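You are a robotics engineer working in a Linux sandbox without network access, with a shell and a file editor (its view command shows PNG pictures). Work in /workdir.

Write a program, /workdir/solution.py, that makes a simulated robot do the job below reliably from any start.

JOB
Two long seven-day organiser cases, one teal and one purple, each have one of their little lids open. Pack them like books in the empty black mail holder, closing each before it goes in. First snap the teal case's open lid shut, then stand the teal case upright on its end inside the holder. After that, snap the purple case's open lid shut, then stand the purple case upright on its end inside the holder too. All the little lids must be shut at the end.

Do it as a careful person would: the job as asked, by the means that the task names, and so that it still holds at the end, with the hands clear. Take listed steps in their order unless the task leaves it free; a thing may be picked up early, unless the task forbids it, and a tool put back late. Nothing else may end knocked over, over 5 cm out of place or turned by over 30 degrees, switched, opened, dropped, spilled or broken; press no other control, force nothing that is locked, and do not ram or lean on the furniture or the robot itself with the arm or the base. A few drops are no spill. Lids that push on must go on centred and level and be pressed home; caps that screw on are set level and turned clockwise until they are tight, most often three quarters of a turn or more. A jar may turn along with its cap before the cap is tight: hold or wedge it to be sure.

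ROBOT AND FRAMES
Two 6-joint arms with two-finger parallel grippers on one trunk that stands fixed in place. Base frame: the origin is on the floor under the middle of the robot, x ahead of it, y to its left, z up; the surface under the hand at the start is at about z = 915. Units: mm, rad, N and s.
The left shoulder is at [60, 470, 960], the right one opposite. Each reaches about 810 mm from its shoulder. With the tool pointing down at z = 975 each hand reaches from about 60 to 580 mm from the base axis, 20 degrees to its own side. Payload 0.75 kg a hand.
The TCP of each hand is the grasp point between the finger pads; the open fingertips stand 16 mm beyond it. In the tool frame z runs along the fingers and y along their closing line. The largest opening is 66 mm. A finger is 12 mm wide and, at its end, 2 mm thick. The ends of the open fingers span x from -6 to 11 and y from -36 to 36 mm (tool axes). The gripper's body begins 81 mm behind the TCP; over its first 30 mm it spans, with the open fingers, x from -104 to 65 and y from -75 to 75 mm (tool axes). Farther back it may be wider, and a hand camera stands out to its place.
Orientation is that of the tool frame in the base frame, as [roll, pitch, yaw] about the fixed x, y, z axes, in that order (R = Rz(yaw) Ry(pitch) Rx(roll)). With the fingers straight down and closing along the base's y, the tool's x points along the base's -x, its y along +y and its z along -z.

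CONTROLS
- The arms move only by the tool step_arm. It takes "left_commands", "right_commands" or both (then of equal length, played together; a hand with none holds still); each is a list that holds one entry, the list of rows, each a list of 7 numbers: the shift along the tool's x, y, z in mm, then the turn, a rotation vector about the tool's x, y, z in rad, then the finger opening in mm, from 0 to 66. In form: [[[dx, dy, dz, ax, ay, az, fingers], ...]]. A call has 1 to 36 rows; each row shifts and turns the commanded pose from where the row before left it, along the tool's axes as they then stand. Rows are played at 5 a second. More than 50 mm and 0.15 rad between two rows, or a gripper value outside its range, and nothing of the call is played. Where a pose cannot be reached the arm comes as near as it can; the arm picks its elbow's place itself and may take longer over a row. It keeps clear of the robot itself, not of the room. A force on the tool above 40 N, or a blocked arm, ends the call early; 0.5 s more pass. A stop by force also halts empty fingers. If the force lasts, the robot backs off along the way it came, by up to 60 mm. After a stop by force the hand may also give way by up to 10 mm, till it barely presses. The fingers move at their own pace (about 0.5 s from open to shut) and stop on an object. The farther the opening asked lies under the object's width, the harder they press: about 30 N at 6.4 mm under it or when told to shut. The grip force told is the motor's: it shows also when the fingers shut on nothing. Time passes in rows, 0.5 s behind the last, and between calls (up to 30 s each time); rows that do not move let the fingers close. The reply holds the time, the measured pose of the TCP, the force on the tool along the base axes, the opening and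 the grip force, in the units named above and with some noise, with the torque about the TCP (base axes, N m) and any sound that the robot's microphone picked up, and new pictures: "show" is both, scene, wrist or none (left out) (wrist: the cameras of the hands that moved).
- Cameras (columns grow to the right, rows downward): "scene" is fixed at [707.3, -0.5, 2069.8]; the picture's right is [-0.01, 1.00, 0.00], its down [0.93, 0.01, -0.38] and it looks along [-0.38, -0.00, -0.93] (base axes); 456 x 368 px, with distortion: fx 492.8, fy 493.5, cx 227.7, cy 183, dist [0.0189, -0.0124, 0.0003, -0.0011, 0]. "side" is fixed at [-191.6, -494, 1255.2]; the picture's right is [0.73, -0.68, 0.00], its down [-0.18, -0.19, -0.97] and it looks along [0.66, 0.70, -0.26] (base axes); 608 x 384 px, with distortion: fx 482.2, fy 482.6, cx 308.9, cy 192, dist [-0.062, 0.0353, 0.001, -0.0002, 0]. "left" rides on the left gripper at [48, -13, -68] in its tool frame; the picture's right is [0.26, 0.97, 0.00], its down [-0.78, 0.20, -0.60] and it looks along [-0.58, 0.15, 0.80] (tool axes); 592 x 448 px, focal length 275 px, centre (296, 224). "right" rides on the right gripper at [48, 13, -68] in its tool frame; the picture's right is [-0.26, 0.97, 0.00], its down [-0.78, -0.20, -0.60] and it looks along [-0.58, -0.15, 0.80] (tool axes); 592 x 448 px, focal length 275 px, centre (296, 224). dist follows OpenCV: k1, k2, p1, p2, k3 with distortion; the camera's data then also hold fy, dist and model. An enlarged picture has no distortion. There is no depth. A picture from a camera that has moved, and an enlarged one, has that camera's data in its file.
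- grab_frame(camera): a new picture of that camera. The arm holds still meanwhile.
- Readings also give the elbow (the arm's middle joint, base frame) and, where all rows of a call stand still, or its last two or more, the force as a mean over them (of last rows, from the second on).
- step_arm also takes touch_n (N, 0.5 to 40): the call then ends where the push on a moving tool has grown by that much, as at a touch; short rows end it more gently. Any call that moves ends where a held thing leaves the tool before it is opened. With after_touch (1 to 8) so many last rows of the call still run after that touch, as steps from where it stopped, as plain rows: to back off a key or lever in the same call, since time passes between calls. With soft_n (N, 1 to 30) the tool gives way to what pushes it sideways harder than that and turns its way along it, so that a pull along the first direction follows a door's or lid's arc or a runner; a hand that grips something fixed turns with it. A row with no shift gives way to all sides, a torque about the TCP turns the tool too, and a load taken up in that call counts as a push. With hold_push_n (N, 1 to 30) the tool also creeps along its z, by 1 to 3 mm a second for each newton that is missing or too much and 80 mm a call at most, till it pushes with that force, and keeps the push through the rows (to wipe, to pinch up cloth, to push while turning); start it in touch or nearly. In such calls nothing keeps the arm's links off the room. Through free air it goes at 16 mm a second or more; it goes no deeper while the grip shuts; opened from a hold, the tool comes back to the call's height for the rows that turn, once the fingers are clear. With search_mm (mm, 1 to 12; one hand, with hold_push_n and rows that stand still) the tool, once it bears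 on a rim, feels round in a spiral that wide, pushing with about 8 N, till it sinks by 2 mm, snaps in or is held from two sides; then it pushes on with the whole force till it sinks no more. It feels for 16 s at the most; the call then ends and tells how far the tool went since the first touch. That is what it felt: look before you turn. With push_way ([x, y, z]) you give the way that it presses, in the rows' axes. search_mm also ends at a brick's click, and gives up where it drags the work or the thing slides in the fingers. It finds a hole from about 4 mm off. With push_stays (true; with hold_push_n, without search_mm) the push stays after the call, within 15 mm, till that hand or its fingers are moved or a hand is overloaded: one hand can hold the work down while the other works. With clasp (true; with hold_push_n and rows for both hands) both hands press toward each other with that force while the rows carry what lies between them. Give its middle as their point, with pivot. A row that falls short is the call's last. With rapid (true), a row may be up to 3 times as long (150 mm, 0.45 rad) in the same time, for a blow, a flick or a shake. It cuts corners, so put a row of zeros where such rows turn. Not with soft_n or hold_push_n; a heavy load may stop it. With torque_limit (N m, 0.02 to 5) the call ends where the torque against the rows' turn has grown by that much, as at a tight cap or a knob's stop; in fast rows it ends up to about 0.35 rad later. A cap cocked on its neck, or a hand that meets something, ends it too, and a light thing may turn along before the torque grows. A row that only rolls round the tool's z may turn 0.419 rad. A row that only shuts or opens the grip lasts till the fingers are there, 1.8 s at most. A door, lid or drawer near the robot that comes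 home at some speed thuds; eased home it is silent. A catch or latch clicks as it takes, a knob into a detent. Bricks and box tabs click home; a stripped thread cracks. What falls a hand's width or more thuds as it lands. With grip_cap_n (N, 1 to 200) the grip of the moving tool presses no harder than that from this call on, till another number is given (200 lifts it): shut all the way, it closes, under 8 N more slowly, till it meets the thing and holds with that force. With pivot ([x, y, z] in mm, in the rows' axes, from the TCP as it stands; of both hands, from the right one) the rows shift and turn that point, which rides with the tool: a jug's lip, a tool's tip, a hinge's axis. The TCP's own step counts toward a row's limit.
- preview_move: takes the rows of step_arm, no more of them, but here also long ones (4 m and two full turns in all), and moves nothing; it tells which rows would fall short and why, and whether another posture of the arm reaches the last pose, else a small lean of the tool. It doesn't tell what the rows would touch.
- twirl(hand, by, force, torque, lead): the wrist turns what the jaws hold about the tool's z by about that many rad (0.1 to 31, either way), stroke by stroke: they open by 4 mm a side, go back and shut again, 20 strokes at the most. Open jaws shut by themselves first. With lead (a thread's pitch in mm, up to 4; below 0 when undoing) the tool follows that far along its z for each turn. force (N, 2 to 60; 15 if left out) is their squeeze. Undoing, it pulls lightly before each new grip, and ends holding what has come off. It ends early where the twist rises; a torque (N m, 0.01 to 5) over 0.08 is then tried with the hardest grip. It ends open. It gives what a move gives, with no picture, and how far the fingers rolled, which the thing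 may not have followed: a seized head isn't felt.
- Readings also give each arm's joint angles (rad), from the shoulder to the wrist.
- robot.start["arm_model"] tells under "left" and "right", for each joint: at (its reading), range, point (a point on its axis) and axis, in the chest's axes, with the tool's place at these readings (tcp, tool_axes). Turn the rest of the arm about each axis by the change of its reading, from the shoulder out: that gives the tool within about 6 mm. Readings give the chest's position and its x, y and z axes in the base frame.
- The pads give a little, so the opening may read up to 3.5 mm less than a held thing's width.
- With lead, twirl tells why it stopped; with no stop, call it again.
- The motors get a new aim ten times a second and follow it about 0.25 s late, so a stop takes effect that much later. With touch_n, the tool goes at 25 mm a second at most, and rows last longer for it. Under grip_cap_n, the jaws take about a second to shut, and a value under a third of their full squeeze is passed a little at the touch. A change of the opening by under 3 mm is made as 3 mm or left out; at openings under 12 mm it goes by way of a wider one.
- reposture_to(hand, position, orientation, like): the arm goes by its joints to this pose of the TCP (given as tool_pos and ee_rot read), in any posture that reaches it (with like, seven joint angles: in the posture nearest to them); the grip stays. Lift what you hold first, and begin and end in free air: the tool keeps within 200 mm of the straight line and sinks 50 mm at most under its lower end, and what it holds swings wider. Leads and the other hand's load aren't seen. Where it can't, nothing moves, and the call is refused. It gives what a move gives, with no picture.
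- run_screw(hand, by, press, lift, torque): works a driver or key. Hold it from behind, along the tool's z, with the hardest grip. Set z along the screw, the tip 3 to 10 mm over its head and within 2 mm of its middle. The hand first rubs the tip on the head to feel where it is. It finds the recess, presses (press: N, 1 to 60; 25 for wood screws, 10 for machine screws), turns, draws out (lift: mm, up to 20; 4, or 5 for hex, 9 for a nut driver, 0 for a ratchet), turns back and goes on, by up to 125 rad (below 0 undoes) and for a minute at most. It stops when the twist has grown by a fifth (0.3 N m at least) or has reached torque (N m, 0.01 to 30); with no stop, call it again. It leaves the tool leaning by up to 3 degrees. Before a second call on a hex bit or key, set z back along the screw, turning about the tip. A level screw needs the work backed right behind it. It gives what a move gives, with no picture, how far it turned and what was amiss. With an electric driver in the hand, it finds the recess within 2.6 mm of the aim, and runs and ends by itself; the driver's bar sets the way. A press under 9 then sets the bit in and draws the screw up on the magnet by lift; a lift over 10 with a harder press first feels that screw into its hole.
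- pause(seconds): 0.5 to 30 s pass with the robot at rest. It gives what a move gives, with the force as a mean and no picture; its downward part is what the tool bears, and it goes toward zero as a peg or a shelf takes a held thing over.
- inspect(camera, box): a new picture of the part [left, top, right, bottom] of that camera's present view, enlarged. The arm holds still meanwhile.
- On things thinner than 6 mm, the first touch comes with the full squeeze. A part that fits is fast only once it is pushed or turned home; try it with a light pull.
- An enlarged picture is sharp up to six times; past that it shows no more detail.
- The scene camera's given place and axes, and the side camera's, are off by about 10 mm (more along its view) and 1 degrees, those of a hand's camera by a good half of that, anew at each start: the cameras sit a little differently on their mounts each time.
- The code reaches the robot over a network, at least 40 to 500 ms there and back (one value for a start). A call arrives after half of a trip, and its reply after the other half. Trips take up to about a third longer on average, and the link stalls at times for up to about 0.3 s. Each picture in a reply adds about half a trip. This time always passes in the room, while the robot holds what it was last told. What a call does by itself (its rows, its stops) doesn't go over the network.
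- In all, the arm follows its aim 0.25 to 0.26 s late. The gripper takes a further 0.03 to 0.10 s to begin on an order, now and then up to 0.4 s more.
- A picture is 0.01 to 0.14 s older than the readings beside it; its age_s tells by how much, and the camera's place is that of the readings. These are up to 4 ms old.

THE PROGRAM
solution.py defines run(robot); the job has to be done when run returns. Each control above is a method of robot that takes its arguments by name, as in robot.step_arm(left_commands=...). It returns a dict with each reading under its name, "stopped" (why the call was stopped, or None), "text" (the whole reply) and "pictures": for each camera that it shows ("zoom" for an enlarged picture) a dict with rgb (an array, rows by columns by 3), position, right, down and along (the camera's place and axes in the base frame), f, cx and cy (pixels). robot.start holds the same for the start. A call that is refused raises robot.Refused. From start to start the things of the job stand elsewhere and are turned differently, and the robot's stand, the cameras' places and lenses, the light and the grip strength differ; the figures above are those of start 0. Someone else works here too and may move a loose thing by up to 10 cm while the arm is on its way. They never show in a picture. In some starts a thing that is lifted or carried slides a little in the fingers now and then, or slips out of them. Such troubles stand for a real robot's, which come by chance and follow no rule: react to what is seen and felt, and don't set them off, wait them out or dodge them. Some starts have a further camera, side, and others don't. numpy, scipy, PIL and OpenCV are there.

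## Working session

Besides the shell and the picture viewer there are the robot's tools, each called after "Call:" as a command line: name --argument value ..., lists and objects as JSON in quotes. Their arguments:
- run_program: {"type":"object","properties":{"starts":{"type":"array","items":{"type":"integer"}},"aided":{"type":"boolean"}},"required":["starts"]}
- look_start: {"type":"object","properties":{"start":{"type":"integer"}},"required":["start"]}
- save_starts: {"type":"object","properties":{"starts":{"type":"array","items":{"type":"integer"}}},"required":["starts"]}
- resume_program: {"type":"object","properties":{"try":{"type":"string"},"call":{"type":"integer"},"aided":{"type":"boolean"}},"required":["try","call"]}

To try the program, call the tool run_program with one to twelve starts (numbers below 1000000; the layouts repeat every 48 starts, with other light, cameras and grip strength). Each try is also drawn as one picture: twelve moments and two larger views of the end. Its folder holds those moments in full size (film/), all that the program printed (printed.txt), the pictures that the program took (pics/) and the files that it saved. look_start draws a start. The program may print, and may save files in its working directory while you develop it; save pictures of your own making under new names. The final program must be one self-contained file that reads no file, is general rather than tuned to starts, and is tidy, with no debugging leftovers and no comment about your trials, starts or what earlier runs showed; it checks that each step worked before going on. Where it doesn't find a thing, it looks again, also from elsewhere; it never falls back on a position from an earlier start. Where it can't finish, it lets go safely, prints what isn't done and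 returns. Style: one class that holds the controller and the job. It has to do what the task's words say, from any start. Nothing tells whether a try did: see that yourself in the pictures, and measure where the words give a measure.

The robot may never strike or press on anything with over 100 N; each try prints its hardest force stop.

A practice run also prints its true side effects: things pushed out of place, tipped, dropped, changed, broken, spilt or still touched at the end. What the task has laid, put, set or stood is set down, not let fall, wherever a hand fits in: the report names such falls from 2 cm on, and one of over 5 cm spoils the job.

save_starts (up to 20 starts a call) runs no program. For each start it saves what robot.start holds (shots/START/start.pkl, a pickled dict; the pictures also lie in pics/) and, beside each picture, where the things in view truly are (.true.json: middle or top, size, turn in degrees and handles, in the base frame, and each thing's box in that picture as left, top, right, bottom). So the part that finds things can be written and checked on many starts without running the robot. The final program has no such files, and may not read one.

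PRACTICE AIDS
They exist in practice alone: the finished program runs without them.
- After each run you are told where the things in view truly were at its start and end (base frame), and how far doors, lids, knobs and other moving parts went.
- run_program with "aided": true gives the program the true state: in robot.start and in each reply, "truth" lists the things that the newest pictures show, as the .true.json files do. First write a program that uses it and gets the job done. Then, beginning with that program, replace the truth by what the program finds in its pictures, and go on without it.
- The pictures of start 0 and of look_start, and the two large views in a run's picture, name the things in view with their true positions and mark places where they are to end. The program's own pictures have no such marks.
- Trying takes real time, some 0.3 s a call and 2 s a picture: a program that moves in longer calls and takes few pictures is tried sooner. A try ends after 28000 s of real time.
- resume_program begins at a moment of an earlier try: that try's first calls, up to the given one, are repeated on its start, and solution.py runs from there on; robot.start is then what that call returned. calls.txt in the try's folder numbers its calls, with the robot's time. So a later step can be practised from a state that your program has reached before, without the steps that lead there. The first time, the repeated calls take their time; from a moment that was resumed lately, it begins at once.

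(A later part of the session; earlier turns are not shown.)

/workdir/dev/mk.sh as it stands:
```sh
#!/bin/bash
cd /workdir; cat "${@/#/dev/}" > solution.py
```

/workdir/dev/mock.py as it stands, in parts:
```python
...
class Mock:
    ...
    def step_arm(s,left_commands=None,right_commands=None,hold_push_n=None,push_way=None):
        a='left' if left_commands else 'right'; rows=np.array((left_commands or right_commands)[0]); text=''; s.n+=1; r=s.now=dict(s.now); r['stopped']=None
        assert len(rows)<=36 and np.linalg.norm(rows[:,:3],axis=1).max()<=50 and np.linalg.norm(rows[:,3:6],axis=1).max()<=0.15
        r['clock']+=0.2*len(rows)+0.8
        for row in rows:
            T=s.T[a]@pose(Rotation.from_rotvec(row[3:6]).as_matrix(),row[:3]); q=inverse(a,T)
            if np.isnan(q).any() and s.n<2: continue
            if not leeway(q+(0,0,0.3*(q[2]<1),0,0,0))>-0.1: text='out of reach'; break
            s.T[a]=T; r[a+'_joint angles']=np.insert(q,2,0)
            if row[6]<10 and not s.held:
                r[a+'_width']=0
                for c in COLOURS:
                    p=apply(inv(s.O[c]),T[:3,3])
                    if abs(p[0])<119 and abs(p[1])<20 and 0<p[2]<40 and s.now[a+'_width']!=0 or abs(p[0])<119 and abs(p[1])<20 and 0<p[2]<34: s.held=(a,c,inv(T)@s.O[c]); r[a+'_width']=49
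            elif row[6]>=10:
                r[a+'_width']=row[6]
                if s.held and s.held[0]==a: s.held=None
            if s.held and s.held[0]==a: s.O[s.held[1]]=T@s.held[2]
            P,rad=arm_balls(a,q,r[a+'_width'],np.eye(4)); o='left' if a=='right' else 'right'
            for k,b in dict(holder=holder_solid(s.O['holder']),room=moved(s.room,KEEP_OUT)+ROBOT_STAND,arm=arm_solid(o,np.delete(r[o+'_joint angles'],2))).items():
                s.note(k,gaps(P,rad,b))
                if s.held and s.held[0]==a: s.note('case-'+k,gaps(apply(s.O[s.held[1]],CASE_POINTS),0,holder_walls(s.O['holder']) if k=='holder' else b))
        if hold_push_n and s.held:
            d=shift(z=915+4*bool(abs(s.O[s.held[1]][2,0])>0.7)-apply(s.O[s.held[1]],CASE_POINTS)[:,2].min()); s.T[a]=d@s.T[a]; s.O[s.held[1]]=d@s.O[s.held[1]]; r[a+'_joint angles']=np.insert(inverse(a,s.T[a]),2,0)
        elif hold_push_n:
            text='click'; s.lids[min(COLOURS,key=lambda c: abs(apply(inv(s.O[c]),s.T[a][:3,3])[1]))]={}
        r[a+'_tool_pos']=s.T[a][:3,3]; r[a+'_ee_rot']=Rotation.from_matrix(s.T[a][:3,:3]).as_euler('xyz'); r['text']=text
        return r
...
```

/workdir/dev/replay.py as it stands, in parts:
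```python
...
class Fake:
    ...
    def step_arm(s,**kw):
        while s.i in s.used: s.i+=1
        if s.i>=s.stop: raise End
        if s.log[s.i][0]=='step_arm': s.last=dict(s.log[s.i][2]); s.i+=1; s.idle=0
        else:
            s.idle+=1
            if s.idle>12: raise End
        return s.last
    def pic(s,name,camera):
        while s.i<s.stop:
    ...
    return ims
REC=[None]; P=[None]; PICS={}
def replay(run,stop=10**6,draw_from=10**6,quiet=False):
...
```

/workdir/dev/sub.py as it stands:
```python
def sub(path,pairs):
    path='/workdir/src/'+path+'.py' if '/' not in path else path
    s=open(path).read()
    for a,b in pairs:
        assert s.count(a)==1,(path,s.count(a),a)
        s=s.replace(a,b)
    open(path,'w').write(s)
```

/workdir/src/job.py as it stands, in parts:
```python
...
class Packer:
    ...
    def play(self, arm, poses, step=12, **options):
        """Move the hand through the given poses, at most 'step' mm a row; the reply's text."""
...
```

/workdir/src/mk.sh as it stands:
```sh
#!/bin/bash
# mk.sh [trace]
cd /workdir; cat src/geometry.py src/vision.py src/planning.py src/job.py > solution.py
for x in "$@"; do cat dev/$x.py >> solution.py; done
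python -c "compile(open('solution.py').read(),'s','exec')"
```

```bash
cd /workdir; export OMP_NUM_THREADS=1 OPENBLAS_NUM_THREADS=1; timeout 550 python dev/replay.py 009_start22 2>&1 | grep -v "move #" | sed -e 's/ e[ph](.*//' | cut -c1-190 | tail -32
```

```text
survey  #0 t=0
  found teal #2 (374 -139 915|-0.0 0.1 -7.9) {3: 70}  et(1 -4 -0|0.8 0.0 -0.4)
  found purple #2 (436 -216 915|-0.0 0.1 1.5) {5: 70}  et(1 -3 -0|0.8 -0.0 -0.3)
  found holder #4 (377 12 915|0.1 0.0 -0.5) {}  et(1 -9 -0|0.8 0.1 -0.3)
  found teal #15 (375 -143 915|-0.0 0.1 -7.9) {3: 70}  et(3 -9 -0|0.8 0.0 -0.5)
  found purple #15 (439 -222 915|-0.0 0.0 1.4) {5: 70}  et(4 -8 -0|0.8 0.0 -0.5)
  found holder #15 (381 11 915|0.1 0.1 -0.4) {}  et(5 -9 -0|0.8 -0.0 -0.5)
shut_lid teal #15 t=27
  plan_closing 0s right risk 0.1 z[ 0.  0. -1.] x[1. 0. 0.]
   look #25 s2.1 t:64/72,195/221,97/102 p:247/274,165/208,32/43 h:110/146,191/194,104/119 skew(7 6 -3|1.1 -0.2 6.6) et(6 -6 -0|0.7 -0.1 -0.3)
PRINT setback: the right hand is held up
setback: the right hand is held up
back_off  #33 t=54
survey  #35 t=54
  found teal #41 (379 -141 915|-0.0 0.0 -7.8) {3: 4}  et(6 -6 -0|0.6 -0.1 -0.3)
  found purple #41 (441 -220 915|-0.0 -0.0 1.4) {5: 70}  et(6 -6 -0|0.6 -0.1 -0.3)
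  found holder #41 (382 14 915|0.1 0.1 -0.1) {}  et(6 -6 -0|0.6 -0.1 -0.3)
shut_lid teal #41 t=68
  plan_closing 0s right risk 0.0 z[ 0.  0. -1.] x[-1.  0.  0.]
```

```bash
cd /workdir; python - <<'E'
import sys; sys.path.insert(0,'dev')
from sub import sub
sub('dev/replay.py',[('''        if s.log[s.i][0]=='step_arm': s.last=dict(s.log[s.i][2]); s.i+=1; s.idle=0
        else:
            s.idle+=1
            if s.idle>12: raise End
        return s.last
''','''        key=lambda kw: [(k,v[0][-1][6]) if 'comm' in k else k for k,v in kw.items()]
        j=s.i
        while j<s.stop and s.log[j][0]=='step_arm':
            if key(s.log[j][1])==key(kw): s.last=dict(s.log[j][2]); s.i=j+1; s.idle=0; return s.last
            j+=1
        s.idle+=1
        if s.idle>40: raise End
        return s.last
'''),("REC=[None];","Packer.move=lambda s,arm,T,*a,**k: [s.play(arm,T[None],40) for _ in range(2)]\nREC=[None];")])
E
pgrep -af mock | head -5; sort -n /tmp/mock.txt | grep -v "{} $" | cut -c1-200;  grep -c "^[0-9]* 2 " /tmp/mock.txt
```

```text
1 0 t=53 cpu 14 travel 2 1.7r 2802.1lM 2802.1lM 2802.1lM 2802.1lM 2802.1lM {} ['there is no safe grasp on the teal case']
2 2 t=204 cpu 16 travel 4 2.4l 8.1lM 3.3l 0.4r 6.8r {'case-holder': (5, 93), 'holder': (3, 101)} 
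5 2 t=299 cpu 25 travel 7 8.2l 4.5lM 2.8l 2.5r 6.1rM 4.5lM 2.8l {'holder': (6, 15)} 
7 2 t=184 cpu 17 travel 6 1.2r 4.1rM 2.1r 1.0r 0.7r {'case-holder': (8, 51)} 
8 2 t=294 cpu 38 travel 10 1.1r 6.5lM 4.8l 0.1r 9.8rM 8.1lM 6.4l {'holder': (2, 144)} 
11 2 t=212 cpu 27 travel 9 0.2l 5.9lM 2.0r 3.0l 8.4r {'case-holder': (3, 104)} 
12 2 t=249 cpu 48 travel 21 1.3l 6.7lM 4.5l 0.6l 6.1rM 4.6r {'case-holder': (3, 122)} 
19 2 t=204 cpu 28 travel 10 2.0l 6.2lM 4.5l 3.1l 5.0r {'case-holder': (3, 101)} 
22 2 t=166 cpu 18 travel 6 0.1r 0.8r 0.3r 0.6r {'room': (6, 5)} 
23 2 t=226 cpu 21 travel 8 5.8l 6.0lM 3.0l 0.4r 3.6r {'holder': (6, 20), 'case-holder': (7, 100)} 
24 2 t=245 cpu 34 travel 12 2.7l 13.9lM 6.7lM 4.7r 0.1r 1.7r {'case-holder': (5, 82)} 
26 1 t=310 cpu 23 travel 13 0.6l 4.4lM 2.2l 2.3l 2.5l 2.6l 2.6l 2.7l {} ['the lid of the purple case has not snapped shut']
28 2 t=204 cpu 35 travel 14 0.4l 6.9r 0.4r 8.9rM 7.4r {'case-holder': (5, 37), 'holder': (4, 95)} ['there is no clear way for the right arm']
31 2 t=161 cpu 20 travel 8 0.2r 1.3r 0.1r 0.5r {'case-holder': (5, 26)} 
32 2 t=227 cpu 18 travel 5 0.1r 2.5r 0.1r 0.2r 0.3r 0.9r {} ['the lid of the purple case has not snapped shut']
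33 2 t=243 cpu 31 travel 15 22.5l 5.0lM 3.1l 6.7l 3.2rM 1.7r {'holder': (2, 20)} 
37 2 t=199 cpu 20 travel 3 10.2r 6.3rM 0.9r 0.1r 0.7r {'holder': (1, 15)} 
45 2 t=190 cpu 66 travel 40 0.8r 3.4r 0.4r 9.4rM 8.0r {'case-holder': (4, 83)} ['there is no clear way for the right arm']
44
```

```bash
cd /workdir; export OMP_NUM_THREADS=1 OPENBLAS_NUM_THREADS=1; timeout 550 python dev/replay.py 009_start22 2>&1 | grep -v "move #\|found\|plan_" | sed -e 's/ e[ph](.*//' | cut -c1-170 | tail -22
```

```text
setback: the lid of the teal case has not snapped shut
survey  #41 t=68
shut_lid teal #50 t=88
   look #60 s1.0 t:47/55,4/153,192/226 p:252/289,159/209,112/141 h:120/166,172/175,0/0 skew(-5 -4 -2|-0.5 0.4 6.7) et(9 -2 -28|3.1 -1.5 -1.0)
   look #61 s1.1 t:57/244 p:59/90 h:0/0 skew(-5 -4 -2|-0.5 0.4 6.9) et(9 -1 -29|3.3 -1.6 -0.8)
   press 9 #65 (0 0 0|0.0 0.0 0.0) [-15.9, -11.6, -10.8]
   press 13 #66 (0 0 0|0.0 0.0 0.0) [-15.9, -11.6, -10.8]
   press 18 #67 (0 0 0|0.0 0.0 0.0) [-15.9, -11.6, -10.8]
   press 24 #68 (0 0 0|0.0 0.0 0.0) [-15.9, -11.6, -10.8]
   press 30 #69 (0 0 0|0.0 0.0 0.0) [-15.9, -11.6, -10.8]
   look #69 s1.1 t:0/139,0/243,0/0 p:105/108,184/241,0/0 h:93/130,185/211,26/65 skew(5 7 -7|0.2 1.2 5.6) et(-64 -175 -272|-73.5 -64.1 63.5)
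PRINT setback: the lid of the teal case has not snapped shut
setback: the lid of the teal case has not snapped shut
survey  #69 t=110
PRINT setback: the teal case is not to be seen
setback: the teal case is not to be seen
survey  #75 t=114
PRINT setback: the teal case is not to be seen
setback: the teal case is not to be seen
survey  #81 t=120
PRINT setback: the holder is not to be seen
setback: the holder is not to be seen
```

```bash
cd /workdir; src/mk.sh trace; sed -i 's/key=lambda c: abs(apply(inv(s.O\[c\]),s.T\[a\]\[:3,3\])\[1\])/key=lambda c: gaps(s.T[a][None,:3,3],0,case_solid(s.O[c]))/' dev/mock.py; export OMP_NUM_THREADS=1 OPENBLAS_NUM_THREADS=1; timeout 550 python dev/replay.py 010_start16 90 2>&1 | grep -v "move #\|found\|plan_" | sed -e 's/ e[ph](.*//' | cut -c1-170 | tail -12
```

```text
take teal #40 t=77
   look #46 s0.9 t:117/196,250/261,171/188 p:198/229,299/339,66/79 h:124/174,123/170,22/22 skew(1 0 -4|-0.1 -0.7 0.5) et(0 1 -0|-0.5 -0.2 -0.4)
   look #51 s1.0 t:183/198 p:62/77 h:22/22 skew(1 -1 -3|-0.2 -0.5 0.5) et(1 1 -0|-0.6 -0.2 -0.4)
   look #58 s1.4 t:122/163,246/262,202/231 p:201/228,299/340,30/45 h:114/173,125/175,21/22 skew(1 -1 -4|-0.1 -0.6 0.3) slip(0 1 -0|-0.1 -0.3 -0.4) w48.9 et(0 0 -0|-0.9 -0
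lay_down  #58 t=112
   look #65 s0.9 t:175/203,141/174,200/232 p:240/288,299/339,0/0 h:195/240,201/255,8/10 skew(1 -1 -4|0.8 -0.5 0.2) slip(0 1 -0|0.0 -0.5 -0.5) w48.9 et(1 0 1|1.1 -1.4 0.1)
   look #70 s0.7 t:163/194,145/172,199/231 p:236/288,297/338,0/0 h:176/240,212/255,0/0 skew(1 -1 -4|0.7 -0.6 0.3) slip(0 1 -0|-0.1 -0.6 -0.4) w48.9 et(1 -0 1|0.5 -0.3 -0.
let_go  #70 t=128
   press 2 #71 (-1 0 -6|-0.0 -0.0 -0.0) [1.8, 0.3, 5.5]
   look #76 s1.4 t:166/212,178/218,184/196 p:248/287,302/338,0/0 h:183/240,201/255,9/10 skew(1 -2 -4|0.4 -0.3 0.3) et(1 1 -1|0.3 -0.5 0.1)
take teal #76 t=138
   look #87 s1.4 t:289/334,211/252,35/62 p:245/287,298/338,0/0 h:184/240,208/255,16/16 skew(5 -1 -3|0.5 1.0 -0.5) et(3 -0 -1|0.3 -0.5 0.0)
```

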